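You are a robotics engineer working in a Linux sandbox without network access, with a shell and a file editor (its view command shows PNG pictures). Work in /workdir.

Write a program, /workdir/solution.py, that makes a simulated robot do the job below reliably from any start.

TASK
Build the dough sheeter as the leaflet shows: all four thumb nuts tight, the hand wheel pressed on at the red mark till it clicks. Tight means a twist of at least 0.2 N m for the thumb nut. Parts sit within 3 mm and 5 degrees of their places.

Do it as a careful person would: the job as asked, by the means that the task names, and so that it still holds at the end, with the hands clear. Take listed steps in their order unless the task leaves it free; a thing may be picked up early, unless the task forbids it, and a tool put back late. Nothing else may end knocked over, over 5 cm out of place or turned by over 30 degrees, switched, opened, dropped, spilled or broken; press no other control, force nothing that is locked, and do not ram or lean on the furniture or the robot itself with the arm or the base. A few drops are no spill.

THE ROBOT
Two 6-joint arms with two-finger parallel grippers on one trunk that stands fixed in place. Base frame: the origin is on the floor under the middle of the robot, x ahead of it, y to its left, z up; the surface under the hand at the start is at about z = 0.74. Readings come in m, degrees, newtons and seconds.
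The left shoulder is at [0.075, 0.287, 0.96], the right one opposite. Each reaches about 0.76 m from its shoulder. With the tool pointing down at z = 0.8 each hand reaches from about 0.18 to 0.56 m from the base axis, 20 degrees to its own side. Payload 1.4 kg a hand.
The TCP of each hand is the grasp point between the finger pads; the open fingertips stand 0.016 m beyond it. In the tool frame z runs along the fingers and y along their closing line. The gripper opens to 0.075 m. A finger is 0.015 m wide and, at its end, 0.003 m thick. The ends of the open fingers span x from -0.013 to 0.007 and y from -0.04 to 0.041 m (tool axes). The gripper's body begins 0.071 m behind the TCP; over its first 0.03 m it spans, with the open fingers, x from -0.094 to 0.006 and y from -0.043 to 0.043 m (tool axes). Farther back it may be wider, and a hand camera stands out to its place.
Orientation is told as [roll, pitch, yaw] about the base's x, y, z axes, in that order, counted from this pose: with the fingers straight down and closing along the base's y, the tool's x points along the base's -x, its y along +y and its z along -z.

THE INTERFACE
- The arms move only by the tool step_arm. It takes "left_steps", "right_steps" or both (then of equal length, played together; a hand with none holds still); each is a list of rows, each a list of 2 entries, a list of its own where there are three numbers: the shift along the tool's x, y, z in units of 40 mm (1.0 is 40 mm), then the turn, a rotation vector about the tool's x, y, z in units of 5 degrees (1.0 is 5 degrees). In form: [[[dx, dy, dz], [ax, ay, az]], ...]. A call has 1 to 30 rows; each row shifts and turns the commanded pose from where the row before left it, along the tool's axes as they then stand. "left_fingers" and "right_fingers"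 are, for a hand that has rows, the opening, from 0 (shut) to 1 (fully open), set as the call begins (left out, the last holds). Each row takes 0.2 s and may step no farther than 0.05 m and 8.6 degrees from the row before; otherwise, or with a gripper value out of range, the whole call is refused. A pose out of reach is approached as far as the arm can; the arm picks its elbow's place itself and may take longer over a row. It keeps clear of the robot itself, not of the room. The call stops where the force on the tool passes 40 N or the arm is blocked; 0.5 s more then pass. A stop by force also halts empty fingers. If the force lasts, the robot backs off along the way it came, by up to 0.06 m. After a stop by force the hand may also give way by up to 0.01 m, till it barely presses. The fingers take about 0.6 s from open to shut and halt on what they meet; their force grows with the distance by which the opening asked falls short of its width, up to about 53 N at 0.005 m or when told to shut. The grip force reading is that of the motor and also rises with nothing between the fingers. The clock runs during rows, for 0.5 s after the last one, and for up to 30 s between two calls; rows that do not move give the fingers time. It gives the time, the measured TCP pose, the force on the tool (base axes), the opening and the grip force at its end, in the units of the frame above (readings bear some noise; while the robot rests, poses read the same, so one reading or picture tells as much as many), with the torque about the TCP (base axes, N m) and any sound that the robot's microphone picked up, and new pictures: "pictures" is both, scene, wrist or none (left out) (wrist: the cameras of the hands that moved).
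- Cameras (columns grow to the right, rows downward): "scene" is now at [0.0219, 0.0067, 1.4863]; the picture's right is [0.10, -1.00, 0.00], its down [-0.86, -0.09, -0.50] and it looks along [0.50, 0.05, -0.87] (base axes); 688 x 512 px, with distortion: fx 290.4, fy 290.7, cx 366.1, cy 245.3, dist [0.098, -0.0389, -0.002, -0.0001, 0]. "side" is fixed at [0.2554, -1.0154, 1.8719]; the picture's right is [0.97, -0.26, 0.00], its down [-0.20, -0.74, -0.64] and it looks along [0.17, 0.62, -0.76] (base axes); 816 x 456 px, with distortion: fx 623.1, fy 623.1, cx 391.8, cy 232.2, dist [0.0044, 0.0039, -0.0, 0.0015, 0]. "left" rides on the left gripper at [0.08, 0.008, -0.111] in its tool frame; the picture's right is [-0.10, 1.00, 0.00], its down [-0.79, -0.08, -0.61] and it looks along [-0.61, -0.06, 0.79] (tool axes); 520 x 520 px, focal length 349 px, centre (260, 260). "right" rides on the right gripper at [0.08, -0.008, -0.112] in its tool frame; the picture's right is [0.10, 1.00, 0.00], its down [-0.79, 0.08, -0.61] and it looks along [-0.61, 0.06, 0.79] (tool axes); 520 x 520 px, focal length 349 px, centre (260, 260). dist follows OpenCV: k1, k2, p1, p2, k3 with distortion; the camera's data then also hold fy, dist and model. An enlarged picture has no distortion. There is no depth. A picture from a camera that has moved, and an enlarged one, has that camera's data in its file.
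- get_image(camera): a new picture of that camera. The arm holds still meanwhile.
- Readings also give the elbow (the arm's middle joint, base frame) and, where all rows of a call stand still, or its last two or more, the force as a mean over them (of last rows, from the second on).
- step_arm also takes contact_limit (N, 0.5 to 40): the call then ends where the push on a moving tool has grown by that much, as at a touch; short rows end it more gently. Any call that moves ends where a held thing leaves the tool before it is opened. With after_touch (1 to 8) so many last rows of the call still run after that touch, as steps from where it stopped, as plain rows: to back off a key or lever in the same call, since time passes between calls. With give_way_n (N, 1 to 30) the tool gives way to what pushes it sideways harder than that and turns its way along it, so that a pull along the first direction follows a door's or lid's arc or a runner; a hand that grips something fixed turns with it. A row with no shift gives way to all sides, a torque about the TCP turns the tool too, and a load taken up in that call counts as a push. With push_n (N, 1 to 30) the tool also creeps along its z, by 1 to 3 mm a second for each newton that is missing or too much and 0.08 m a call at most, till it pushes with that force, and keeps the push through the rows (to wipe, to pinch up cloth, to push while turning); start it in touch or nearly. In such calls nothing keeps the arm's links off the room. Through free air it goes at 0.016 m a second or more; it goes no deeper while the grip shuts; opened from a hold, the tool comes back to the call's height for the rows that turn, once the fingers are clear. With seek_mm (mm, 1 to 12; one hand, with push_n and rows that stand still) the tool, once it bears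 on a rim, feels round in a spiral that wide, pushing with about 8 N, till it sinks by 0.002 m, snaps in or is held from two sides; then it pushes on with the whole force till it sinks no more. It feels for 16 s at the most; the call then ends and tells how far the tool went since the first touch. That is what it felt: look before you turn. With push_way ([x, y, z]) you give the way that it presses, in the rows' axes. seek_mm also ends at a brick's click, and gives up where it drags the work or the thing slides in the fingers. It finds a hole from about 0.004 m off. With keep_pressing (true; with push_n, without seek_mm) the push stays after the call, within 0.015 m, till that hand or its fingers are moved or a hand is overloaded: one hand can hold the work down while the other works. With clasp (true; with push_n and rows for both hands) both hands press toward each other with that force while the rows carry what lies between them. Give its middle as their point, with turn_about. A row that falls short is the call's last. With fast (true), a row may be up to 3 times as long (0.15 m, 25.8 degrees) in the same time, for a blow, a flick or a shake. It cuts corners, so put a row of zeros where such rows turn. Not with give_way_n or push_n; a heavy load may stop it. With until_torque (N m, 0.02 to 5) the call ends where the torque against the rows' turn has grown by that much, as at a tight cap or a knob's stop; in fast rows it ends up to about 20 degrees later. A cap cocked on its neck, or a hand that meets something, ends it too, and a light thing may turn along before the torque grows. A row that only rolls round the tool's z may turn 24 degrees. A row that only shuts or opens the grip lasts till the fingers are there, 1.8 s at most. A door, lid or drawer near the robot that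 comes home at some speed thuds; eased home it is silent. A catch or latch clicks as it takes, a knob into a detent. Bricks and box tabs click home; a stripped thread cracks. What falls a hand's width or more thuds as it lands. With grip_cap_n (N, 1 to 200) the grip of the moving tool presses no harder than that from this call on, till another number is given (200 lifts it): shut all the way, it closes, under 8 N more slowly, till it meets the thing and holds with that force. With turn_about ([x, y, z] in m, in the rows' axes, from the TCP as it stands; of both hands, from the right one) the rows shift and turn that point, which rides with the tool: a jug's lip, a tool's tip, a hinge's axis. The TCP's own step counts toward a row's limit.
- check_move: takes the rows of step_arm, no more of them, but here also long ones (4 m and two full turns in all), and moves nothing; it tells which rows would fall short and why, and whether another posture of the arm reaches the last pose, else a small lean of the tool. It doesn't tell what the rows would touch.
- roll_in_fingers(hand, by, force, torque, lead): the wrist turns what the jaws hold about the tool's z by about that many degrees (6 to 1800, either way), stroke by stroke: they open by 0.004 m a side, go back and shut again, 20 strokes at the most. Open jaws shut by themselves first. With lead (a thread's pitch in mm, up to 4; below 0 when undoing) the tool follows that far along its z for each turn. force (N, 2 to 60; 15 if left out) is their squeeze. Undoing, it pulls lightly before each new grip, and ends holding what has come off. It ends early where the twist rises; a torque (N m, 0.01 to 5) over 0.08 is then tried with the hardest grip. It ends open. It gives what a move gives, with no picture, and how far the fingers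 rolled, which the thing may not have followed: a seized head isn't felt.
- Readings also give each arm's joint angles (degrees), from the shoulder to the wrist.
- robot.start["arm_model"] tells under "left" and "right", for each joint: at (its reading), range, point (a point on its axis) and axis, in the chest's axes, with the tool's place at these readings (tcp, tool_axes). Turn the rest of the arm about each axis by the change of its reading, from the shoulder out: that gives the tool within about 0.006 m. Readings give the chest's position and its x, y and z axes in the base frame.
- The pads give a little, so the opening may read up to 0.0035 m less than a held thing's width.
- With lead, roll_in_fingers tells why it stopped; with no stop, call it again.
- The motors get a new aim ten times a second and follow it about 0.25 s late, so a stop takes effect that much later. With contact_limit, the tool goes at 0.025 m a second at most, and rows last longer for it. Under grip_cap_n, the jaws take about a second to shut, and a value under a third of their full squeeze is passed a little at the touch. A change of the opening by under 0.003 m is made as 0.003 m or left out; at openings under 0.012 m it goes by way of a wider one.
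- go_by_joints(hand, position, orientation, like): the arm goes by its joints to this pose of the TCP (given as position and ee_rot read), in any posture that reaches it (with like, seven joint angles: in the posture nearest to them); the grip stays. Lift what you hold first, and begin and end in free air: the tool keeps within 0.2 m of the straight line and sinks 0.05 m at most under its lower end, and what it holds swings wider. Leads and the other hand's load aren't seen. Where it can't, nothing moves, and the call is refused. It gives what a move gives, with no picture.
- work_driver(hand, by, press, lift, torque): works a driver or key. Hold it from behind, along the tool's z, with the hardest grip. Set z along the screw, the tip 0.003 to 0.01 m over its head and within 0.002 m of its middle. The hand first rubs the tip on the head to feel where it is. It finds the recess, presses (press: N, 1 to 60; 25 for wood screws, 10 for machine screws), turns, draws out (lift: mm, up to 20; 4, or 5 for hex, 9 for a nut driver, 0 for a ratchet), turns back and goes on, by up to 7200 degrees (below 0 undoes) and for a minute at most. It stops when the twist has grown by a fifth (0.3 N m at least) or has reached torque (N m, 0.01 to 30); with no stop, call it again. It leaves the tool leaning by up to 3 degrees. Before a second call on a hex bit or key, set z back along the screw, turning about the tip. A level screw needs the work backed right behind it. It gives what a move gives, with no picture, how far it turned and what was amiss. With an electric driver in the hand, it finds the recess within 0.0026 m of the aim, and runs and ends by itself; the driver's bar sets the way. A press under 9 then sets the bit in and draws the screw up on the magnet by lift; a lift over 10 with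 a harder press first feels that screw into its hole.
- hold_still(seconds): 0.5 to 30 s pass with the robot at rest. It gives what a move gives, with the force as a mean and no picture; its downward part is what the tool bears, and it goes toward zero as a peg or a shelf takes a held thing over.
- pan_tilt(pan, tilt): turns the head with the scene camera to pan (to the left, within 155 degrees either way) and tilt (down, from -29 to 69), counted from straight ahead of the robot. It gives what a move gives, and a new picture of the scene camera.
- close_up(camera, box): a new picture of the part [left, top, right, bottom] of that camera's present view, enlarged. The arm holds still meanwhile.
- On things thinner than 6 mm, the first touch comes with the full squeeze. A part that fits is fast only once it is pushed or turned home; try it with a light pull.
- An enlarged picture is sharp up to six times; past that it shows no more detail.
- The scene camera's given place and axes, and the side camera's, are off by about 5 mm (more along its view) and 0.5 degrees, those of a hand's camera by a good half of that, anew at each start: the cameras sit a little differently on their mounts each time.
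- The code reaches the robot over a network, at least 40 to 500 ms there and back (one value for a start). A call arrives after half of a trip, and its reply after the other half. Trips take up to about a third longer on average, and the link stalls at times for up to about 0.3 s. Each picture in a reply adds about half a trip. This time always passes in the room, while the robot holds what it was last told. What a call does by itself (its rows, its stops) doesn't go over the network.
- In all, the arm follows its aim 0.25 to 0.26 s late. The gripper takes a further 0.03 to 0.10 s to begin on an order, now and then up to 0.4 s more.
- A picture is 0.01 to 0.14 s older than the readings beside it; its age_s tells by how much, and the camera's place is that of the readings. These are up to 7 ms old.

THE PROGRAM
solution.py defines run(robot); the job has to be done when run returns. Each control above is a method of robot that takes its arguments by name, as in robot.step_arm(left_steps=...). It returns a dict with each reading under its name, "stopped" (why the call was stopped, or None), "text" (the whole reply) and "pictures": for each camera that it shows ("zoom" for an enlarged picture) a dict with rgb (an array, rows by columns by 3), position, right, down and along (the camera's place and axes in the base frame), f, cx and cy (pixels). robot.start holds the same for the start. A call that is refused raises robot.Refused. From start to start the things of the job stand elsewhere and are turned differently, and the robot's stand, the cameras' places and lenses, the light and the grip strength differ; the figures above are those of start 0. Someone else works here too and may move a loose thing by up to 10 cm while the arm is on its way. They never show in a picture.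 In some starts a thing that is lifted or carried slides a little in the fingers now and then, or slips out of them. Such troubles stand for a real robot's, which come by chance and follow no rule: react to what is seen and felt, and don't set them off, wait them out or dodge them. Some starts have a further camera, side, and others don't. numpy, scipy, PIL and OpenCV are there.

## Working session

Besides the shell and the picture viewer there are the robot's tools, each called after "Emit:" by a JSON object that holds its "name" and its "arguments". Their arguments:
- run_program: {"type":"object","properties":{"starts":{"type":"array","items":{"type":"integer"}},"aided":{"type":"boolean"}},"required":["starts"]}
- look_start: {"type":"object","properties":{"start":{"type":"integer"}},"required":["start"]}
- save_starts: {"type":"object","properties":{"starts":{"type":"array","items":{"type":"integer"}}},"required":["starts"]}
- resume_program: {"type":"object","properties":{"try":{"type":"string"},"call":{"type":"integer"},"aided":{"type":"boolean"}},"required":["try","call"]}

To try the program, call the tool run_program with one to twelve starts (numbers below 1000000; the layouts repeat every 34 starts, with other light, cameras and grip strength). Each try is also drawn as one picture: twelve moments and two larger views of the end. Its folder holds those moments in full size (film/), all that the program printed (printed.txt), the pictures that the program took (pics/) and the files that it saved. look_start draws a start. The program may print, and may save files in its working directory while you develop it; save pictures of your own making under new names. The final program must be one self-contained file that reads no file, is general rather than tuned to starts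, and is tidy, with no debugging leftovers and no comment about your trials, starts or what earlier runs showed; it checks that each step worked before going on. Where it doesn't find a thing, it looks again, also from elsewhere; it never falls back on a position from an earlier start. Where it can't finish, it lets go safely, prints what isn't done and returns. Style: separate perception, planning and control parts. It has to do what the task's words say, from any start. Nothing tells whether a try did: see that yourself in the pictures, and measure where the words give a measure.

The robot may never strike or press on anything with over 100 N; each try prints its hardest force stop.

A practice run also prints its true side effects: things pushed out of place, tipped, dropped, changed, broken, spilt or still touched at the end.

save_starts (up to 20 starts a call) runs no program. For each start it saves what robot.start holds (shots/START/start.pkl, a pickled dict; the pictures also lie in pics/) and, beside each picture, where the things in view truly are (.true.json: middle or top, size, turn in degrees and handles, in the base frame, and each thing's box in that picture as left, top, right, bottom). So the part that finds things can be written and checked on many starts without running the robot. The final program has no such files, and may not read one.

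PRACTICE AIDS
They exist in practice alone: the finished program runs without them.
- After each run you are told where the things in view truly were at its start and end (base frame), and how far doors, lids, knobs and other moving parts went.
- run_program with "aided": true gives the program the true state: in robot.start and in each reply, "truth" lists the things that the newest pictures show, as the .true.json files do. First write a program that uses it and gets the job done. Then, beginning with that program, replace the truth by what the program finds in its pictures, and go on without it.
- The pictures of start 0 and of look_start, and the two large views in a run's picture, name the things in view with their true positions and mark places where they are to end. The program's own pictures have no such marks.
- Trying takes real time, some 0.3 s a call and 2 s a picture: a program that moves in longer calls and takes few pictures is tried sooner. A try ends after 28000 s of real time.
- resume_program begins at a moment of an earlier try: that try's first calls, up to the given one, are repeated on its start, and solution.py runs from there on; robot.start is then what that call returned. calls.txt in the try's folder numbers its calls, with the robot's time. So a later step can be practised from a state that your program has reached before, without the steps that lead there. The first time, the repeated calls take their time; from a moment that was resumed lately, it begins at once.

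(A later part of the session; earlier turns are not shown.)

```bash
cd /workdir; cat src/f_track.py
```

```text
# ======================================================================================
# Perception: keeping track of the hands and the parts
# ======================================================================================

class ArmModel:
    """Where a tool truly is for given readings: a Kalman filter over the arm's errors, fed by the hand camera.

    The errors are: joint offsets (6), joint play (6), shift (3) and tilt (2) of the arm's root, twist of the tool (6),
    and the shortfall of the nearly straight arm (1).
    """

    PLAY = np.array([0.002, 0.002, 0.002, 0.003, 0.003, 0.005])
    SIZES = np.r_[[0.022] * 6, PLAY, 0.012, 0.012, 0.006, [0.013] * 2, [0.0005] * 3, [0.003] * 3, 0.003]

    def __init__(self, hand):
        self.hand = hand
        self.errors, self.covariance = np.zeros(len(self.SIZES)), np.diag(self.SIZES ** 2)

    @property
    def offsets(self):
        return self.errors[:6] + self.errors[6:12]

    @property
    def root(self):
        at = frame(arm_root(self.hand))
        return at @ twist_pose(np.r_[self.errors[12:17], 0]) @ inverse(at)

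    def chain(self, q):
        chain, root = arm_chain(self.hand, q + self.offsets, self.errors[23]), self.root
        return Chain(root @ chain.tool @ twist_pose(self.errors[17:23]), carry(root, chain.pivots), chain.axes @ root[:3, :3].T)

    def true_pose(self, q, read):
        return self.chain(q).tool @ inverse(arm_chain(self.hand, q).tool) @ read

    def joints_for(self, poses):
        """Joint readings for true tool poses, and the room that is left there: 0 at a limit, 1 or more at ease."""
        poses = inverse(self.root) @ poses @ inverse(twist_pose(self.errors[17:23]))
        q, stretch = arm_joints(self.hand, poses, self.errors[23])
        q = q - self.offsets
        angle = np.minimum(np.minimum(q - JOINT_LOW, JOINT_HIGH - q).min(-1), INWARD_SWING + SIDE[self.hand] * q[..., 0])
        bend = (q[..., 2] - STRAIGHTEST_ELBOW) / (25 * DEG) + np.minimum(stretch, 0) / (25 * MM)
        body = body_clearance(arm_chain(self.hand, q).tool) - 4 * MM
        return q, np.minimum.reduce([angle / (15 * DEG), bend, body / (20 * MM)])

    def slopes(self, q, point):
        """How a frame at point that rides with the tool moves with each of the errors."""
        def turning(axes, about):
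            return np.hstack([np.cross(axes, point - about), axes])

        chain = self.chain(q)
        joints, tool = turning(chain.axes, chain.pivots), chain.tool[:3, :3].T
        inward = straightness(q[2] + self.offsets[2] - STRAIGHT_ELBOW) * unit(chain.pivots[1] - chain.pivots[3])
        return np.vstack([joints, joints, np.eye(6)[:3], turning(np.eye(3)[:2], chain.pivots[0]),
                          np.hstack([tool, 0 * tool]), turning(tool, chain.tool[:3, 3]), np.r_[inward, 0, 0, 0]]).T

    def doubt(self, q, point):
        slopes = self.slopes(q, point)
        return slopes @ self.covariance @ slopes.T + np.diag(np.r_[[0.2 * MM] * 3, [0.04 * DEG] * 3] ** 2)

    def travel(self, angles):
        """The play of a joint is forgotten as that joint moves."""
        keep = np.ones(len(self.SIZES))
        keep[6:12] = np.exp(-np.abs(angles) / (25 * DEG) - 0.01)
        self.errors *= keep
        self.covariance = self.covariance * np.outer(keep, keep) + np.diag((1 - keep ** 2) * self.SIZES ** 2)

    def loosen(self, by):
        """Admits that the arm may be bent by that many times its usual play."""
        self.covariance[6:12, 6:12] += np.diag((by * self.PLAY) ** 2)

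    def learn(self, q, expected, seen, covariance):
        before = self.doubt(q, expected[:3, 3])
        gain = self.covariance @ self.slopes(q, expected[:3, 3]).T @ np.linalg.inv(before)
        self.errors += gain @ twist_between(expected, seen)
        self.covariance -= gain @ (before - covariance) @ gain.T


class Part:
    def __init__(self, kind, pose):
        self.kind, self.shape, self.pose = kind, SHAPES[kind], pose
        self.state = 'loose'  # or 'held', 'mounted', 'lost'
        self.failures, self.pulls = [], 0

    @property
    def body(self):
        return self.shape, self.pose

    @property
    def at(self):
        return self.pose[:3, 3]

    @property
    def askew(self):
        """Tells if a loose part lies otherwise than upright on the table or in the cradle."""
        return self.pose[2, 2] < np.cos(2 * DEG) or abs(self.at[2] - TABLE_Z - LOOKS[self.kind].rest * MM) > 2.5 * MM

    def come_to_rest(self, pose):
        """Takes a pose as seen; one that is nearly flat on the table is made quite so."""
        _, pose, level = nearest_rest(self.kind, pose)
        shift, turn = gap_between(pose, level)
        self.pose, self.state = level if shift < 4 * MM and turn < 6 * DEG else pose, 'loose'


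class World:
    """All that stands on the table, as last seen."""

    def __init__(self, outline):
        self.outline, self.parts = outline, []

    def add(self, kind, pose):
        self.parts.append(Part(kind, pose))
        return self.parts[-1]

    def of_kind(self, kind, state=None):
        return [part for part in self.parts if part.kind == kind and state in (None, part.state)]

    @property
    def base(self):
        return self.of_kind('base')[0]

    def inland(self, points):
        """How far the points lie inside the table's edge."""
        inward = unit(np.roll(self.outline, 1, 0) - self.outline)[:, ::-1] * (-1, 1)
        inward *= np.sign(((self.outline.mean(0) - self.outline) * inward).sum(1, keepdims=True))
        return (points[..., :2] @ inward.T - (self.outline * inward).sum(1)).min(-1)

    def standing(self, but=None):
        return [part for part in self.parts if part.state in ('loose', 'mounted') and part is not but]

    def lost(self):
        return [part for part in self.parts if part.state == 'lost']

    def assembly(self):
        return [part for part in self.parts if part.state == 'mounted' or part.kind == 'base']

    def unseen(self):
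        """For each kind of which not all parts have been seen yet, how many are wanting."""
        return {kind: count - len(self.of_kind(kind)) for kind, count in KIT.items() if len(self.of_kind(kind)) < count}


def follow_assembly(world, survey):
    """Finds the base again, with all that is mounted on it, if it has been moved."""
    bodies, pivot = [part.body for part in world.assembly()], frame(world.base.at)
    view = survey.best_view(world.base.at)
    best = view.share(bodies, (), 2.5) + 0.12, np.eye(4)
    if best[0] < 0.62:
        twists = twist_grid(*[(0.12, 4 * MM)] * 2, None, None, None, (40 * DEG, 2 * DEG))
        for start in search_twist(view, bodies, (), pivot, twists, 4):
            motion = fit_edges(survey.views, bodies, (), pivot, (0.1, 0.1, 0, 0, 0, 0.5), start=start).motion
            moved = [(shape, motion @ pose) for shape, pose in bodies]
            share = survey.best_view(carry(motion, world.base.at)).share(moved, (), 2.5)
            best = max(best, (share, motion), key=lambda result: result[0])
    for part in world.assembly():
        part.pose = best[1] @ part.pose


def take_stock(world, survey, doubt):
    """Checks the loose parts against the head camera's pictures and looks for those not seen yet; gives the pictures' error."""
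    world.outline, views = survey.outline, survey.views
    if world.of_kind('base'):
        follow_assembly(world, survey)
    for part in world.standing():
        view = survey.best_view(part.at)
        hits, counts = view.agreement([part.body], [other.body for other in world.standing(but=part)], 3)
        if part.state == 'loose' and part.kind in ALIKE and hits[0] < 0.55 * (counts[0] - 10):
            part.state = 'lost'
        else:
            survey.strike_out(*part.body)
    known = world.standing()
    leaflet = None if world.of_kind('leaflet') else survey.find_leaflet()
    if leaflet is not None:
        world.add('leaflet', leaflet)
    for kind, count in world.unseen().items():
        for pose in survey.find(kind, count, [part.body for part in world.standing() if part.kind != 'cradle']):
            world.add(kind, pose)
    parts = world.standing()
    if not parts:
        return np.eye(4)
    slack = [np.zeros(6) if part in known else (0.01, 0.01, 0.01, 0.03, 0.03, 0.03) if part.kind == 'leaflet'
             else (0.01, 0.01, 0, 0, 0, 0.05) for part in parts]
    fit = fit_edges(views, [part.body for part in parts], (), views[0].pose, doubt, slack, spreads=(3, 2, 1.3))
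    for part, pose in zip(parts, fit.poses):
        part.pose = pose
    rollers = world.of_kind('plain', 'loose') + world.of_kind('drive', 'loose')
    if len(rollers) == 2 and not world.of_kind('cradle'):
        world.add('cradle', flat(*np.mean([roller.at[:2] for roller in rollers], 0), yaw_of(rollers[1].pose)))
    return fit.motion


SLACK = {'loose': (0.7 * MM, 0.7 * MM, 0.1 * MM, 0, 0, 0.5 * DEG), 'mounted': (0.3 * MM, 0.3 * MM, 0.2 * MM, 0, 0, 0.2 * DEG)}
FOCUS_SLACK, ASKEW_SLACK = (1.5 * MM, 1.5 * MM, 0.2 * MM, 0, 0, 3 * DEG), (MM, MM, MM, 2 * DEG, 2 * DEG, 2 * DEG)
ROLLER_SLACK = (MM, 0.6 * MM, 0.3 * MM, 0, 0, 0.4 * DEG)
SMALL_SLIP = (MM, 0.4 * MM, MM, 0.5 * DEG, 1 * DEG, 0.5 * DEG)
FRESH_SLIP = (2 * MM, MM, 2 * MM, 3 * DEG, 4 * DEG, 3 * DEG)
WIDE_SLIP = (6 * MM, MM, 6 * MM, 2 * DEG, 15 * DEG, 2 * DEG)


def slack_of(part, in_focus):
    """How far a part may be off the pose that it is known by."""
    if in_focus:
        return ASKEW_SLACK if part.askew else FOCUS_SLACK
    return np.zeros(6) if part.kind == 'base' else ROLLER_SLACK if part.kind in ROLLERS else SLACK[part.state]


def place_camera(view, parts, others, doubt, focus=None):
    """Corrects a view's pose, known within doubt, by the parts that it shows, and the pose of the part in focus.

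    Afterwards view.shares tells how well each of these parts is borne out. Gives the fit, or None where there is none.
    """
    pivot = frame(view.pose[:3, 3])
    counts = np.bincount(view.visible_edges([p.body for p in parts], others, 1500)[2], minlength=len(parts))
    parts = [part for part, count in zip(parts, counts) if count >= 10 and part.kind != 'leaflet']
    if not parts:
        return None
    bodies = [part.body for part in parts]
    slack = [slack_of(part, part is focus) for part in parts]

    def attempt(start, spreads, widen):
        fit = fit_edges([view], bodies, others, pivot, doubt * widen, slack, start, spreads)
        hits, counts = view.agreement([(shape, fit.motion @ at) for (shape, _), at in zip(bodies, fit.poses)], others)
        return hits.sum() / (counts.sum() + 10), fit, hits / (counts + 2), counts

    blur = np.sqrt(np.trace(doubt[3:, 3:]))
    results = [attempt(None, (4, 2, 1.3), 1)]
    if results[0][0] < 0.7 or blur > 0.9 * DEG:
        results.append(attempt(None, (12, 8, 5, 3, 1.5), 2))
    if blur > 0.9 * DEG or max(result[0] for result in results) < 0.45:
        twists = twist_grid(*[None] * 3, *[(np.clip(3.5 * blur, 3 * DEG, 9 * DEG), 0.9 * DEG)] * 3)
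        results += [attempt(start, (8, 8, 5, 3, 1.5), 2) for start in search_twist(view, bodies, others, pivot, twists, 4)]
    share, fit, shares, counts = max(results, key=lambda result: result[0] + 0.03 * (result is results[0]))
    view.shares.update({part: s for part, s, count in zip(parts, shares, counts) if count >= 15})
    if share < 0.45:
        return None
    view.pose = inverse(fit.motion) @ view.pose
    if view.shares.get(focus, 0) > FOUND_SHARE:
        focus.pose = fit.poses[parts.index(focus)]
    return fit


def look_around(view, part, others):
    """Searches the surroundings of a loose part's expected place for a pose that the view bears out better."""
    expected, pivot = part.pose, frame(part.at)
    turns = None if part.kind == 'nut' and not part.askew else (55 * DEG, 3 * MM / np.linalg.norm(part.shape.high[:2]))
    twists = twist_grid(*[(42 * MM, 3 * MM)] * 2, None, None, None, turns)
    best = view.shares.get(part, 0) + 0.05
    for start in [np.zeros(6)] + search_twist(view, [part.body], others, pivot, twists, 4):
        sizes = (0.03, 0.03, 0, 0, 0, 0.6 * bool(turns)) if start.any() else (3 * MM, 3 * MM, 0, 0, 0, 0.05 * bool(turns))
        pose = fit_edges([view], [(part.shape, expected)], others, pivot, sizes, start=start).motion @ expected
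        share = view.share([(part.shape, pose)], others)
        if share > max(best, FOUND_SHARE + 0.1) and not is_taken(pose, others):
            view.shares[part], part.pose, best = share, pose, share + 0.05


class HeadEye:
    """The head camera, whose error on its mount is learnt from the first survey."""

    FIRST_DOUBT = np.diag(np.r_[[5 * MM] * 3, [0.5 * DEG] * 3] ** 2)
    DOUBT = np.diag(np.r_[[MM] * 3, [0.12 * DEG] * 3] ** 2)

    def __init__(self):
        self.whole, self.error = None, np.eye(4)

    def box(self, point, half):
        """The part of the present picture around a point, as wide as the angle half to either side."""
        half = max(half * self.whole.f, self.whole.size[0] / 12) * self.whole.size / self.whole.size[0]
        middle = np.clip(self.whole.project(point), half, self.whole.size - half)
        return [int(v) for v in np.r_[middle - half, middle + half]]

    def view(self, picture, chains=()):
        """An enlarged picture, blind where the arms are."""
        view = View(picture)
        view.pose = self.whole.given @ self.error @ inverse(self.whole.given) @ view.given
        mask = np.zeros(view.blind.shape, np.uint8)
        for hand, chain, opening in chains:
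            points = hand_points(hand, int(opening / MM))
            x, y, z = points.T
            groups = [(z > -0.058) & (y > 0), (z > -0.058) & (y < 0), (z < -0.056) & (x < 0.01), (z < -0.09) & (x > 0.06)]
            lumps = [carry(chain.tool, points[group]) for group in groups]
            lumps += [np.vstack([a + 0.05 * BALL, b + 0.05 * BALL]) for a, b in zip(chain.pivots[1:4], chain.pivots[2:5])]
            for lump in lumps:
                cv2.fillConvexPoly(mask, cv2.convexHull(np.clip(view.project(lump), -1e4, 1e4).astype(np.int32)), 1)
        view.blind = mask > 0
        return view

    def correct(self, motion):
        self.error = inverse(self.whole.given) @ inverse(motion) @ self.whole.given @ self.error


class HandEye:
    """A hand camera: from its pictures come its own true place, that of the part in the hand and those of the others."""

    def __init__(self, hand, model, start):
        self.hand, self.model = hand, model
        self.told = inverse(read_pose(hand, start)) @ View(start['pictures'][hand]).given
        self.mount = self.told

    def view(self, reading):
        view = View(reading['pictures'][self.hand])
        view.joints, view.opening = read_joints(self.hand, reading), reading[self.hand + '_gripper_width']
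        view.pose = self.model.true_pose(view.joints, view.given @ inverse(self.told)) @ self.mount
        return view

    def calibrate(self, readings):
        """Finds how the camera sits on its mount from the outlines of the open fingers."""
        views = [self.view(reading) for reading in readings]
        for view in views:
            view.pose = self.told
        fingers = [(finger_outlines(views[0].opening), np.eye(4))]
        starts = search_twist(views[0], fingers, (), self.told, twist_grid(*[(5 * MM, MM)] * 2, (9 * MM, 1.5 * MM), *[None] * 3), 2)
        fits = [fit_edges(views, fingers, (), self.told, (0.002, 0.002, 0.004, 0.004, 0.004, 0.004), start=start) for start in starts]
        best = max(fits, key=lambda fit: sum(view.share([(fingers[0][0], fit.motion)]) for view in views))
        self.mount = inverse(best.motion) @ self.told

    def hide_hand(self, view):
        def pixels(points):
            return np.rint(view.pixels(carry(inverse(self.mount), points))).astype(np.int32)

        mask = np.zeros(view.blind.shape, np.uint8)
        edge = pixels(SLIDE_EDGE)
        shapes = [pixels(finger) for finger in both_fingers(FINGER_OUTER[::-1] + FINGER_INNER + FINGER_ROOT, view.opening)]
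        for shape in shapes + [np.vstack([edge, edge[::-1] + (0, 400)]).astype(np.int32)]:
            cv2.fillPoly(mask, [shape], 1)
        view.blind = cv2.dilate(mask, np.ones((7, 7))) > 0

    def locate(self, view, parts, others, focus=None):
        """Finds the camera's place among the parts, and with it the place of the part in focus."""
        expected = view.pose
        placing = place_camera(view, parts, others, self.model.doubt(view.joints, expected[:3, 3]), focus)
        if placing:
            self.model.learn(view.joints, expected, view.pose, placing.covariance)

    def locate_by(self, view, second, body, others):
        """Corrects the camera's place by where a second view shows the part in the hand.

        That view's word on the distance only counts where the hand's camera has not made out the base.
        """
        pivot = frame(body[1][:3, 3])
        self.model.loosen(1.5)
        doubt = self.model.doubt(view.joints, pivot[:3, 3])
        fits = [fit_edges([second], [body], others, pivot, doubt, spreads=spreads) for spreads in ((4, 2, 1.3), (12, 8, 5, 3, 1.5))]
        shares = [second.share([(body[0], fit.motion @ body[1])], others) for fit in fits]
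        fit = fits[int(shares[1] > shares[0] + 0.03)]
        if max(shares) > FOUND_SHARE:
            seen, ray = fit.motion @ pivot, unit((pivot - second.pose)[:3, 3])
            seen = shifted(seen, ((pivot - seen)[:3, 3] @ ray) * ray * (view.base_share > FOUND_SHARE))
            self.model.learn(view.joints, pivot, seen, fit.covariance)
            view.pose = seen @ inverse(pivot) @ view.pose

    def weigh_grip(self, views, part, grip, others, slip, search):
        """How well the pictures bear out a held part, and its pose in the tool's frame, which may be off grip by slip."""
        tool = views[0].pose @ inverse(self.mount)
        bodies, pivot = [(part.shape, tool @ grip)], tool @ frame((0, 0, 6 * MM))

        def attempt(start, sizes):
            doubt = np.diag(np.square(sizes))
            if part.kind == 'nut':  # too small to show its distance; it can only have slid up or down
                slide = sizes[2] * tool[2, :3] * (1, 0, 1)
                doubt[:3, :3] = doubt[:3, :3] * (0.04, 1, 0.04) + np.outer(slide, slide)
            pose = fit_edges(views, bodies, others, pivot, doubt, start=start, spreads=(4, 2, 1.3)).motion @ tool @ grip
            hits, counts = np.sum([view.agreement([(part.shape, pose)], others) for view in views], 0).ravel()
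            return hits / (counts + 5), inverse(tool) @ pose

        results = [attempt(None, slip)]
        if search and results[0][0] < 0.68:
            twists = twist_grid((9 * MM, 1.5 * MM), None, (9 * MM, 1.5 * MM), None, (21 * DEG, 1.5 * DEG), None)
            for start in search_twist(views[0], bodies, others, pivot, twists, 2):
                share, found = attempt(start, WIDE_SLIP)
                results.append((share - 0.06, found))
        return max(results, key=lambda result: result[0])
```

```bash
cd /workdir; cat src/d_vision.py; cat dev/st2.py; ls runs/041_start35 | head -50; ls runs/041_start35/pics | head -20; sed -n 596,603p runs/041_start35/log.txt | cut -c1-200
```

```text
# ======================================================================================
# Perception: fitting shapes to the edges in a picture
# ======================================================================================

class View:
    """A picture without distortion; pose is the camera's place as best known (x right, y down, z along)."""

    def __init__(self, picture, pose=None):
        self.rgb = picture['rgb']
        self.f, self.centre = picture['f'], np.array([picture['cx'], picture['cy']]) - 0.5
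        self.given = frame(picture['position'], Rotation.from_matrix(
            np.column_stack([picture['right'], picture['down'], picture['along']])).as_matrix())
        self.pose = self.given if pose is None else pose
        self.size = np.array(self.rgb.shape[1::-1])
        self.smooth = cv2.GaussianBlur(self.rgb.astype(np.float32), (0, 0), 0.8)
        self.floor = 0.2 * float(np.percentile(self.smooth[::4, ::4].mean(2), 85)) + 5
        self.blind = np.zeros(self.rgb.shape[:2], bool)
        self.maps, self.shares = (None, None), {}

    def pixels(self, local):
        return self.centre + self.f * local[..., :2] / np.maximum(local[..., 2:], 1e-3)

    def project(self, points):
        return self.pixels(carry(inverse(self.pose), points))

    def shows(self, pixels, border=3):
        inside = ((pixels >= border) & (pixels < self.size - 1 - border)).all(-1)
        column, row = np.moveaxis(np.clip(np.rint(pixels), 0, self.size - 1).astype(int), -1, 0)
        return inside & ~self.blind[row, column]

    def sample(self, image, pixels):
        pixels = pixels.astype(np.float32)
        return cv2.remap(image, pixels[..., 0], pixels[..., 1], cv2.INTER_LINEAR, borderMode=cv2.BORDER_REPLICATE)

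    def visible_edges(self, bodies, others=(), most=900):
        """Edge points, tangents and owners of the bodies, (shape, pose) pairs, that nothing hides."""
        eye, camera = self.pose[:3, 3], inverse(self.pose)
        found = [np.zeros((0, 7))]
        for k, (shape, at) in enumerate(bodies):
            p, t = shape.edges(carry(inverse(at), eye))
            found.append(np.column_stack([carry(at, p), t @ at[:3, :3].T, np.full(len(p), k)]))
        found = np.vstack(found)
        local = carry(camera, found[:, :3])
        end_on = np.abs((unit(found[:, :3] - eye) * found[:, 3:6]).sum(1)) > 0.97
        found = thinned(found[(local[:, 2] > 0.02) & self.shows(self.pixels(local)) & ~end_on], 2 * most)
        for shape, at in list(bodies) + list(others):
            back = inverse(at)
            found = found[~shape.hides(carry(back, eye), carry(back, found[:, :3]))]
        found = thinned(found, most)
        return found[:, :3], found[:, 3:6], found[:, 6].astype(int)

    def normals(self, local, tangents):
        along = unit(self.pixels(local + 1e-4 * tangents) - self.pixels(local))
        return along[:, ::-1] * (-1, 1)

    def contrast(self, pixels, normals, reach):
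        """Relative contrast across each edge at whole-pixel offsets from -reach to reach."""
        offsets = np.arange(-reach - 1, reach + 2)
        line = pixels[:, None] + offsets[None, :, None] * normals[:, None]
        along = (normals[:, ::-1] * (-1, 1))[:, None]
        before, here, after = (self.sample(self.smooth, line + k * along) for k in (-1.5, 0, 1.5))
        mean = (before + here + after) / 3
        across = np.linalg.norm(mean[:, 2:] - mean[:, :-2], axis=2) / 2
        sideways = np.linalg.norm(after - before, axis=2)[:, 1:-1] / 3
        level = cv2.blur(mean.mean(2), (7, 1))[:, 1:-1] + self.floor
        return np.maximum(across - sideways, 0) / level * self.shows(line[:, 1:-1], 1)

    def match(self, pixels, normals, spread):
        """For each edge point the offset to the most likely edge in the picture, and a weight."""
        reach = int(np.ceil(2.5 * spread)) + 1
        c = self.contrast(pixels, normals, reach)
        left, mid, right = c[:, :-2], c[:, 1:-1], c[:, 2:]
        peak = (mid >= left) & (mid > right) & (mid > 0.02) & (left > 0) & (right > 0)
        offset = np.arange(1 - reach, reach) + 0.5 * (left - right) / np.minimum(left - 2 * mid + right, -1e-9) * peak
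        strength = np.minimum(mid / 0.1, 1) * peak
        best = np.argmax(np.sqrt(np.minimum(mid, 0.25)) * strength * np.exp(-0.5 * (offset / spread) ** 2), 1)
        rows = np.arange(len(c))
        return offset[rows, best], strength[rows, best]

    def edge_maps(self, blur):
        """Contrast of the picture across edges of twelve directions, widened by blur pixels."""
        if self.maps[0] != blur:
            dx, dy = (cv2.Sobel(self.smooth, cv2.CV_32F, *d, ksize=3) / 8 for d in ((1, 0), (0, 1)))
            level = cv2.blur(self.smooth.mean(2), (7, 7)) + self.floor
            xx, xy, yy = (dx * dx).sum(2), (dx * dy).sum(2), (dy * dy).sum(2)
            strength = np.minimum(np.sqrt(xx + yy) / level / 0.12, 1) * ~self.blind
            angle = 0.5 * np.arctan2(2 * xy, xx - yy)
            ways = ((strength * np.exp(3 * np.cos(2 * angle - k * np.pi / 6) - 3)).astype(np.float32) for k in range(12))
            self.maps = blur, np.array([cv2.GaussianBlur(w, (0, 0), blur) - 0.7 * cv2.blur(w, (int(12 * blur) | 1,) * 2)
                                        for w in ways])
        return self.maps[1]

    def slopes(self, local, normals, pivot):
        """How the edge points move across their edges with a twist about pivot (camera axes)."""
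        z = local[:, 2:]
        pull = self.f / z * np.column_stack([normals, -(normals * local[:, :2]).sum(1, keepdims=True) / z])
        return np.stack([pull, np.cross(local - pivot, pull)], 1)

    def outline_of(self, bodies, others):
        """Like visible_edges, but edges that fall on each other in the picture count once."""
        points, tangents, owner = self.visible_edges(bodies, others, 1500)
        rows = np.unique(np.rint(self.project(points) / 2.5), axis=0, return_index=True)[1]
        return points[rows], tangents[rows], owner[rows]

    def agreement(self, bodies, others=(), within=1.5):
        """For each body, how many of its visible edge points lie on an edge of the picture, and how many there are."""
        points, tangents, owner = self.outline_of(bodies, others)
        hits = np.zeros(len(points))
        if len(points):
            local = carry(inverse(self.pose), points)
            offset, weight = self.match(self.pixels(local), self.normals(local, tangents @ self.pose[:3, :3]), within)
            hits = (np.abs(offset) < within) * np.minimum(2 * weight, 1)
        return np.bincount(owner, hits, len(bodies)), np.bincount(owner, minlength=len(bodies))

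    def share(self, bodies, others=(), within=1.5):
        hits, counts = self.agreement(bodies, others, within)
        return hits.sum() / (counts.sum() + 5)

    def evidence(self, body, others):
        """Like share, but a body that is mostly hidden cannot come out well."""
        hits, counts = self.agreement([body], others)
        return hits[0] / (max(counts[0], 0.55 * len(self.outline_of([body], ())[0])) + 5)


def thinned(rows, most):
    return rows if len(rows) <= most else rows[np.linspace(0, len(rows) - 1, most).astype(int)]


def twist_pose(twist):
    return frame(twist[:3], rot_of(twist[3:]))


Fit = collections.namedtuple('Fit', 'motion covariance poses')


def fit_edges(views, bodies, others, pivot, sigma, slack=None, start=None, spreads=(5, 3, 2, 1.3)):
    """Lays the bodies on the edges in the views.

    They move as one group by a twist in the axes of the frame pivot, whose expected sizes (or covariance) sigma gives;
    where slack gives such sizes for each body, each also moves by itself in its own axes. The answer holds the group's
    motion (a pose to apply from the left), the covariance of its twist, and the bodies' poses before that motion.
    """
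    sizes = block_diag(*(np.linalg.cholesky(s) if np.ndim(s) == 2 else np.diag(np.maximum(s, 1e-7))
                         for s in [sigma] + list(slack or ())))
    twists = np.zeros(len(sizes))
    if start is not None:
        twists[:6] = start
    normal = np.eye(len(sizes))

    def state():
        own = [at @ twist_pose(twists[6 * k + 6:6 * k + 12]) if slack else at for k, (_, at) in enumerate(bodies)]
        return pivot @ twist_pose(twists[:6]) @ inverse(pivot), own

    def measure(view, points, tangents, owner, spread):
        motion, own = state()
        to_camera = inverse(view.pose) @ motion
        each = (to_camera @ np.array(own))[owner]
        local = np.einsum('nij,nj->ni', each[:, :3, :3], points) + each[:, :3, 3]
        normals = view.normals(local, np.einsum('nij,nj->ni', each[:, :3, :3], tangents))
        slopes = np.zeros((len(points), len(sizes) // 6, 2, 3))
        group = to_camera @ pivot
        slopes[:, 0] = view.slopes(local, normals, group[:3, 3]) @ view.pose[:3, :3].T @ pivot[:3, :3]
        if slack:
            slopes[np.arange(len(points)), owner + 1] = view.slopes(local, normals, each[:, :3, 3]) @ each[:, :3, :3]
        return (slopes.reshape(len(points), -1) @ sizes, *view.match(view.pixels(local), normals, spread))

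    for spread in spreads:
        motion, own = state()
        now = [(shape, motion @ at) for (shape, _), at in zip(bodies, own)]
        back = np.array([inverse(at) for _, at in now])
        seen = []
        for view in views:
            points, tangents, owner = view.visible_edges(now, others)
            if len(points) >= 8:
                seen.append((view, np.einsum('nij,nj->ni', back[owner, :3, :3], points) + back[owner, :3, 3],
                             np.einsum('nij,nj->ni', back[owner, :3, :3], tangents), owner))
        for _ in range(3 if seen else 0):
            slopes, offset, strength = (np.concatenate(x) for x in zip(*(measure(*one, spread) for one in seen)))
            step = np.zeros(len(sizes))
            for _ in range(3):
                weight = strength / (1 + ((offset - slopes @ step) / (0.7 * spread)) ** 2) ** 2 / (2 + spread ** 2)
                normal = slopes.T @ (slopes * weight[:, None]) + np.eye(len(sizes))
                step = np.linalg.solve(normal, slopes.T @ (weight * offset) - np.linalg.solve(sizes, twists))
            twists += sizes @ step
    motion, own = state()
    return Fit(motion, (sizes @ np.linalg.solve(normal, sizes.T))[:6, :6], own)


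def search_twist(view, bodies, others, pivot, twists, blur, keep=3):
    """Of many candidate twists (as in fit_edges), the few distinct ones whose edges fall best on the picture's."""
    points, tangents, _ = view.visible_edges(bodies, others, 300)
    if len(points) < 8:
        return [np.zeros(6)]
    maps = view.edge_maps(blur)
    points, tangents = carry(inverse(pivot), points), tangents @ pivot[:3, :3]
    to_camera = inverse(view.pose) @ pivot
    scores = np.zeros(len(twists))
    turns, group = np.unique(twists[:, 3:], axis=0, return_inverse=True)
    for k, turn in enumerate(turns):
        rows = np.flatnonzero(group.ravel() == k)
        turned = to_camera @ frame(rot=rot_of(turn))
        local = carry(turned, points)
        normals = view.normals(local, tangents @ turned[:3, :3].T)
        way = np.rint(np.arctan2(normals[:, 1], normals[:, 0]) / np.pi * 12).astype(int) % 12
        pixels = view.pixels(local[None] + (twists[rows, :3] @ to_camera[:3, :3].T)[:, None])
        inside = ((pixels >= 0) & (pixels < view.size - 1)).all(2)
        pixels = np.clip(np.rint(pixels), 0, view.size - 1).astype(int)
        scores[rows] = (maps[way[None], pixels[..., 1], pixels[..., 0]] * inside).mean(1)
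    chosen, seen = [], []
    for k in np.argsort(-scores)[:400]:
        pixels = view.pixels(carry(to_camera @ frame(twists[k, :3], rot_of(twists[k, 3:])), points[::8]))
        if all(np.linalg.norm(pixels - other, axis=1).mean() > 3 * blur for other in seen):
            chosen.append(twists[k])
            seen.append(pixels)
            if len(chosen) == keep:
                break
    return chosen


def twist_grid(*spans):
    """All combinations of six spans, each a pair (reach, step) or None."""
    values = [[0.0] if s is None else np.arange(-int(s[0] / s[1]), int(s[0] / s[1]) + 1) * s[1] for s in spans]
    return np.array(list(itertools.product(*values)))
import re,glob,collections
R=collections.defaultdict(list); A=collections.defaultdict(list)
for f in sorted(glob.glob('/workdir/runs/03[3-9]_*/log.txt')+glob.glob('/workdir/runs/0[4-9]*/log.txt')):
    L=open(f).read().split('\n'); tag=f.split('/')[-2].replace('_start','.')
    for i,l in enumerate(L):
        if l.startswith('LOWER_ONTO'):
            name=' '.join(l.split()[2:4]); j=i+1
            while j<len(L) and not re.search(r' f=\d',L[j]) and not L[j].startswith(('SETBACK','COMPLETE')): j+=1
            while j<len(L) and not L[j].startswith(('  look','SETBACK','COMPLETE')): j+=1
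            if j<len(L) and L[j].startswith('  look'):
                m=re.search(r'(?:last|focus)(-?\d\.\d\d)',L[j]); e=re.search(r'EST-TRUE\[(.*?)\]',L[j])
                if m and e:
                    z=float(e[1].split()[2]); R[name].append((float(m[1]),z,tag,L[j].split()[0]))
for n,v in R.items():
    v.sort(); print(n,len(v),' '.join('%.2f%s'%(s,'' if abs(z)<1.6 else '(%s %s %.0f)'%(t,k,z)) for s,z,t,k in v))
calls.txt
ck_0.pkl
ck_1.pkl
ck_10.pkl
ck_11.pkl
ck_12.pkl
ck_13.pkl
ck_14.pkl
ck_15.pkl
ck_16.pkl
ck_17.pkl
ck_18.pkl
ck_2.pkl
ck_3.pkl
ck_4.pkl
ck_5.pkl
ck_6.pkl
ck_7.pkl
ck_8.pkl
ck_9.pkl
end.jpg
film
film.png
hunt01.pkl
hunt03.pkl
hunt05.pkl
hunt07.pkl
log.txt
looks.pkl
ov
pics
printed.txt
solution.py
texts.txt
world.pkl
000_left.json
000_left.png
000_right.json
000_right.png
000_scene.json
000_scene.png
000_side.json
000_side.png
004_scene.json
004_scene.png
005_zoom.json
005_zoom.png
006_zoom.json
006_zoom.png
007_zoom.json
007_zoom.png
008_zoom.json
008_zoom.png
009_zoom.json
009_zoom.png
  #394 641s(14) l n7 [433.4 220.3 840.7] [-1.2 -21.6 -0.8] F [-1 -0 7] T [-0.03 -0.07 0.03] w23.6 g51 contact_limit=15  
     glide [-0.7 0.4 -27.0][0.2 0.1 0.3] left [-1.3 -0.1 -2.4][0.2 0.4 0.2]
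  look115 l ok1 tool[0.5 -0.1 0.6][-0.0 -0.1 0.0] grip0.73[0.2 -0.2 -0.3][0.1 -0.1 0.2] EST-TRUE[6.7 0.0 -0.7] ray[0.79 -0.04 -0.61] tilt1 B0.87 low: 
  #396 642s(5) l n1 [432.4 219.8 839.3] [-0.7 -21.6 -0.6] F [-0 -1 2] T [0.01 -0.01 0.04] w32.7 g0 f=32.1  
  #397 645s(3) l n7 [433.2 220.7 887.3] [-0.8 -21.1 -0.5] F [1 -1 -0] T [0.01 -0.01 -0.01] w32.7 g0   
     glide [0.0 0.0 50.0][0.0 0.0 0.0] left [-0.6 -0.8 2.3][0.1 -0.6 -0.1]
  look116 l ok1 tool[-0.5 -0.3 -0.7][-0.0 0.1 0.0] EST-TRUE[4.8 0.1 -4.0] ray[0.65 -0.03 -0.76] tilt2 last0.49 B0.85 low: blo0.49
SETBACK in lower_onto the part is not seen in its seat
```

```bash
cd /workdir; sed -n '751,775p;835,858p' runs/041_start37/log.txt | cut -c1-200; echo; sed -n 621,641p runs/041_start35/log.txt | cut -c1-200
```

```text
EASE spacer[481 175 799] gap spacer away from the red mark 
TAKE left spacer[481 175 799] cost1.8 drop11 final1 grasp[-14 0 18][0.17 0.00 -0.98]
  #501 829s(19) l n17 [465.8 177.2 887.7] [-8.4 -9.3 0.4] F [-2 1 0] T [-0.01 -0.01 0.00] w37.7 g0 f=38.0  
  look120 l ok1 tool[0.7 0.7 0.2][-0.0 -0.1 0.2] focus0.85[-0.1 0.0 -0.0][0.1 -0.2 0.3] EST-TRUE[1.3 1.3 -0.4] ray[0.53 -0.10 -0.84] tilt7 B0.83 low: 
  #503 832s(3) l n7 [465.7 177.5 833.1] [-8.5 -9.3 0.5] F [0 -0 1] T [-0.01 0.02 -0.03] w37.7 g0   
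     glide [-0.2 -0.1 -54.6][-0.1 -0.1 0.4] left [-0.1 -0.8 -0.1][-0.0 -0.1 0.3]
  look121 l ok1 tool[-0.0 -0.3 -0.0][-0.0 0.0 -0.0] focus0.94[-0.1 0.3 -0.0][0.4 0.1 -0.0] EST-TRUE[1.2 1.6 -0.4] ray[0.67 -0.13 -0.73] tilt7 B0.81 low: 
  #505 834s(3) l n5 [465.5 175.0 817.7] [-8.6 -9.3 0.8] F [0 -1 0] T [-0.03 0.02 0.02] w37.7 g0   
     glide [-0.2 -2.2 -15.9][0.4 0.0 0.3] left [-0.0 0.2 -0.5][0.5 0.0 0.0]
  #506 835s(1) l n1 [466.1 175.2 815.8] [-8.0 -9.2 1.0] F [-1 1 -0] T [-0.01 -0.03 -0.03] w37.7 g0   
     glide [-0.0 0.2 -0.5][0.5 0.0 0.0] left [-0.7 -0.0 1.4][-0.0 -0.1 -0.3]
  #507 836s(2) l n1 [465.6 175.2 816.2] [-8.0 -9.2 0.6] F [-0 1 -0] T [0.02 -0.05 -0.02] w37.7 g0   
     glide [-0.7 -0.0 1.4][-0.0 -0.1 -0.3] left [-0.1 -0.0 1.0][-0.1 -0.1 0.1]
  #508 837s(3) l n1 [465.7 174.9 816.3] [-8.2 -9.2 0.7] F [0 -0 0] T [0.01 0.02 0.02] w23.3 g54 f=0.0  
  #509 839s(6) l n9 [465.3 174.3 817.3] [-2.1 -9.3 -0.8] F [-1 -0 1] T [-0.01 0.02 0.04] w23.3 g54 contact_limit=15  
     glide [-0.1 0.8 1.1][6.4 -0.3 -0.3] left [0.2 1.4 -0.2][0.3 -0.1 0.2]
  look122 l ok1 tool[-0.4 -0.5 0.1][-0.1 0.1 -0.0] grip0.84[-0.4 0.3 -0.2][-0.0 0.0 0.1] EST-TRUE[0.9 1.8 -0.8] ray[0.72 -0.05 -0.69] tilt1 B0.88 low: 
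  #511 840s(2) l n1 [465.4 175.0 816.4] [-1.7 -9.8 -0.5] F [0 0 6] T [-0.11 -0.08 0.01] w23.3 g54 contact_limit=15  
     glide [0.2 1.6 -4.6][0.4 -0.2 0.3] left [0.1 0.9 -3.7][0.0 0.3 -0.1]
  look123 l ok1 tool[0.2 -0.4 0.3][-0.1 -0.1 -0.0] grip0.78[0.0 0.1 -0.0][0.0 0.0 0.0] EST-TRUE[1.3 2.4 -0.2] ray[0.73 -0.04 -0.68] B0.90 low: 
  #513 843s(2) l n1 [464.6 175.0 816.0] [-1.8 -9.7 -0.4] F [1 0 1] T [0.02 0.02 -0.02] w32.3 g0 f=31.8  
  #514 845s(1) l n7 [465.5 176.3 861.9] [-1.0 -9.5 -0.6] F [1 0 -0] T [0.01 0.03 -0.01] w32.3 g0   
     glide [0.0 0.0 50.0][0.0 0.0 0.0] left [-0.6 -1.0 4.2][-0.8 -0.2 0.1]
  look124 l ok1 tool[-0.1 0.7 -0.5][0.0 0.1 0.0] EST-TRUE[1.1 1.3 -11.0] ray[0.57 -0.04 -0.82] tilt7 last0.53 B0.85 low: whe0.42
SETBACK in ease the part is not seen in its seat
EASE spacer[481 175 799] gap spacer away from the red mark 
TAKE left spacer[481 175 799] cost3.1 drop11 final1 grasp[17 -0 19][-0.52 0.00 -0.86]
  #555 923s(11) l n17 [462.0 178.6 888.4] [-9.1 -30.3 3.1] F [-1 0 -0] T [0.00 0.02 -0.02] w38.0 g0 f=38.0  
  look132 l ok1 tool[0.5 0.7 0.4][-0.0 -0.1 0.2] focus0.89[-0.0 0.0 -0.2][-0.1 -0.1 0.1] EST-TRUE[2.0 1.3 -0.6] ray[0.72 -0.09 -0.69] tilt7 B0.82 low: 
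  #557 926s(4) l n7 [462.8 176.3 833.1] [-9.1 -30.4 3.5] F [0 -0 1] T [-0.04 0.02 0.01] w38.0 g0   
     glide [-0.1 -1.6 -55.3][0.1 -0.1 0.4] left [-1.0 0.4 -0.1][0.1 0.0 -0.0]
  look133 l ok1 tool[-0.0 -0.3 0.2][-0.0 -0.0 0.0] focus0.81[-0.0 0.1 0.0][0.0 -0.1 0.1] EST-TRUE[2.0 1.4 -0.5] ray[0.86 -0.09 -0.49] tilt7 B0.81 low: 
  #559 928s(3) l n5 [461.1 174.6 816.8] [-9.1 -30.4 3.4] F [-0 -0 1] T [0.00 0.03 0.01] w38.0 g0   
     glide [-1.0 -1.2 -16.1][0.1 -0.0 0.0] left [0.6 0.5 0.2][0.1 -0.0 0.1]
  #560 929s(1) l n1 [461.5 175.5 817.1] [-9.2 -30.4 3.5] F [-0 0 0] T [0.00 -0.03 0.00] w38.0 g0   
     glide [0.6 0.5 0.2][0.1 -0.0 0.1] left [0.2 -0.5 -0.1][0.2 -0.0 0.1]
  #561 930s(3) l n1 [462.4 174.9 816.4] [-8.8 -30.4 3.3] F [-1 0 2] T [-0.02 -0.04 -0.03] w23.0 g54 f=0.0  
  #562 932s(8) l n9 [462.5 173.9 817.3] [-1.4 -30.3 -0.3] F [-1 2 -1] T [-0.03 0.02 0.02] w23.0 g54 contact_limit=15  
     glide [0.0 0.4 1.3][7.0 0.2 -0.2] left [-0.0 1.4 0.1][0.6 -0.1 -0.3]
  look134 l ok1 tool[-0.2 -0.1 -0.2][-0.0 0.1 0.0] grip0.83[-0.3 0.1 0.2][0.0 0.1 0.1] EST-TRUE[1.0 1.9 -0.7] ray[0.90 -0.04 -0.43] tilt1 B0.89 low: 
  #564 934s(5) l n1 [461.8 174.7 814.7] [-0.9 -30.5 -0.6] F [0 -1 1] T [-0.03 0.07 0.01] w23.0 g54 contact_limit=15  
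     glide [-0.2 1.4 -3.7][0.6 -0.2 -0.2] left [0.5 0.6 -1.2][0.1 -0.0 -0.2]
  look135 l ok1 tool[0.1 -0.6 0.3][-0.0 -0.0 -0.1] grip0.78[-0.0 0.0 0.1][-0.0 0.0 0.0] EST-TRUE[1.5 2.2 -0.0] ray[0.91 -0.04 -0.42] B0.89 low: 
   MOVED gap spacer [480 174 803] -> [479 174 792] yaw 91.0 91.0 tilt 0
  #566 935s(3) l n1 [461.9 175.3 813.8] [-0.8 -30.7 -0.7] F [1 -1 0] T [0.00 0.03 0.06] w32.0 g0 f=31.5  
  #567 937s(4) l n7 [462.7 176.0 863.1] [-0.3 -30.8 -1.0] F [-0 -0 -0] T [-0.02 0.01 -0.03] w32.0 g0   
     glide [0.0 0.0 50.0][0.0 0.0 0.0] left [-0.5 -0.4 0.8][-0.4 0.1 0.0]
  look136 l ok1 tool[0.4 0.2 -0.4][0.0 0.0 -0.0] EST-TRUE[2.1 1.3 0.0] ray[0.76 -0.04 -0.65] last0.80 B0.90 low: 
CHECKPOINT 6 call 568

EASE block[454 225 800] upper bearing block away from the red mark 
TAKE left block[454 225 800] cost0.1 drop4 final1 grasp[-18 0 36][0.00 0.00 -1.00]
  #411 688s(27) l n17 [433.3 221.6 905.6] [-2.1 -3.8 -0.9] F [1 0 1] T [0.01 0.01 -0.04] w37.6 g0 f=38.0  
  look118 l ok1 tool[0.6 0.8 -0.0][-0.0 -0.1 0.1] focus0.80[0.0 0.0 0.2][0.0 -0.1 -0.1] EST-TRUE[4.5 0.1 -0.2] ray[0.44 -0.04 -0.90] tilt2 B0.84 low: 
  #413 690s(6) l n7 [430.8 220.7 850.1] [-2.2 -3.6 -0.9] F [-0 0 -0] T [-0.03 0.02 -0.02] w37.6 g0   
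     glide [-1.4 -0.6 -54.4][0.1 0.2 0.2] left [1.5 0.2 0.9][0.2 -0.1 0.2]
  look119 l ok1 tool[0.5 0.0 -0.0][-0.0 -0.1 -0.0] focus0.79[0.0 -0.1 -0.1][-0.1 -0.1 -0.1] EST-TRUE[4.5 0.0 -0.3] ray[0.57 -0.05 -0.82] tilt2 B0.76 low: spa0.32
  #415 692s(5) l n4 [432.2 220.8 835.5] [-2.2 -3.7 -0.8] F [-0 0 0] T [-0.01 -0.04 0.05] w37.6 g0   
     glide [0.9 -0.3 -15.3][0.1 -0.1 0.1] left [-0.4 -0.4 -0.7][0.1 -0.0 -0.0]
  #416 693s(4) l n1 [432.6 220.3 835.2] [-1.8 -3.7 -0.5] F [-1 -0 0] T [-0.03 -0.02 -0.01] w23.6 g51 f=0.0  
  #417 694s(11) l n4 [432.2 220.5 835.4] [-0.9 -3.5 -0.6] F [-0 0 0] T [-0.02 -0.01 0.00] w23.6 g51 contact_limit=15  
     glide [0.0 1.3 0.9][1.5 0.1 0.1] left [0.5 1.0 0.7][0.5 -0.1 0.2]
  look120 l ok1 tool[0.2 -0.2 -0.1][-0.0 -0.0 -0.0] grip0.75[-0.8 0.1 0.1][-0.0 -0.1 -0.4] EST-TRUE[5.0 -0.4 -0.2] ray[0.61 -0.03 -0.79] B0.89 low: 
  #419 696s(8) l n1 [432.6 221.1 834.5] [-0.7 -3.6 -0.6] F [-0 -1 4] T [-0.06 -0.11 -0.01] w23.6 g52 contact_limit=15  
     glide [-0.5 1.2 -3.2][0.6 0.0 -0.2] left [-0.9 0.6 -2.3][0.4 0.1 -0.2]
  look121 l ok1 tool[-0.1 -0.3 0.1][-0.1 0.0 -0.0] grip0.75[-0.2 0.1 0.2][-0.0 -0.1 -0.1] EST-TRUE[5.5 0.1 -1.2] ray[0.61 -0.03 -0.80] B0.89 low: spa0.48
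  #421 697s(7) l n1 [432.2 222.2 832.7] [-0.1 -3.4 -0.7] F [-0 -1 0] T [-0.02 0.03 -0.03] w31.5 g0 f=32.1  
  #422 699s(4) l n7 [431.6 222.2 881.0] [0.0 -3.3 -0.7] F [0 0 0] T [0.00 0.02 0.00] w31.5 g0   
     glide [0.0 0.0 50.0][0.0 0.0 0.0] left [0.8 0.0 1.9][-0.1 -0.2 -0.0]
  look122 l ok1 tool[0.3 0.2 -0.6][-0.0 0.0 -0.0] EST-TRUE[4.8 0.1 -4.0] ray[0.48 -0.03 -0.87] tilt2 last0.60 B0.89 low: 
CHECKPOINT 8 call 423
```

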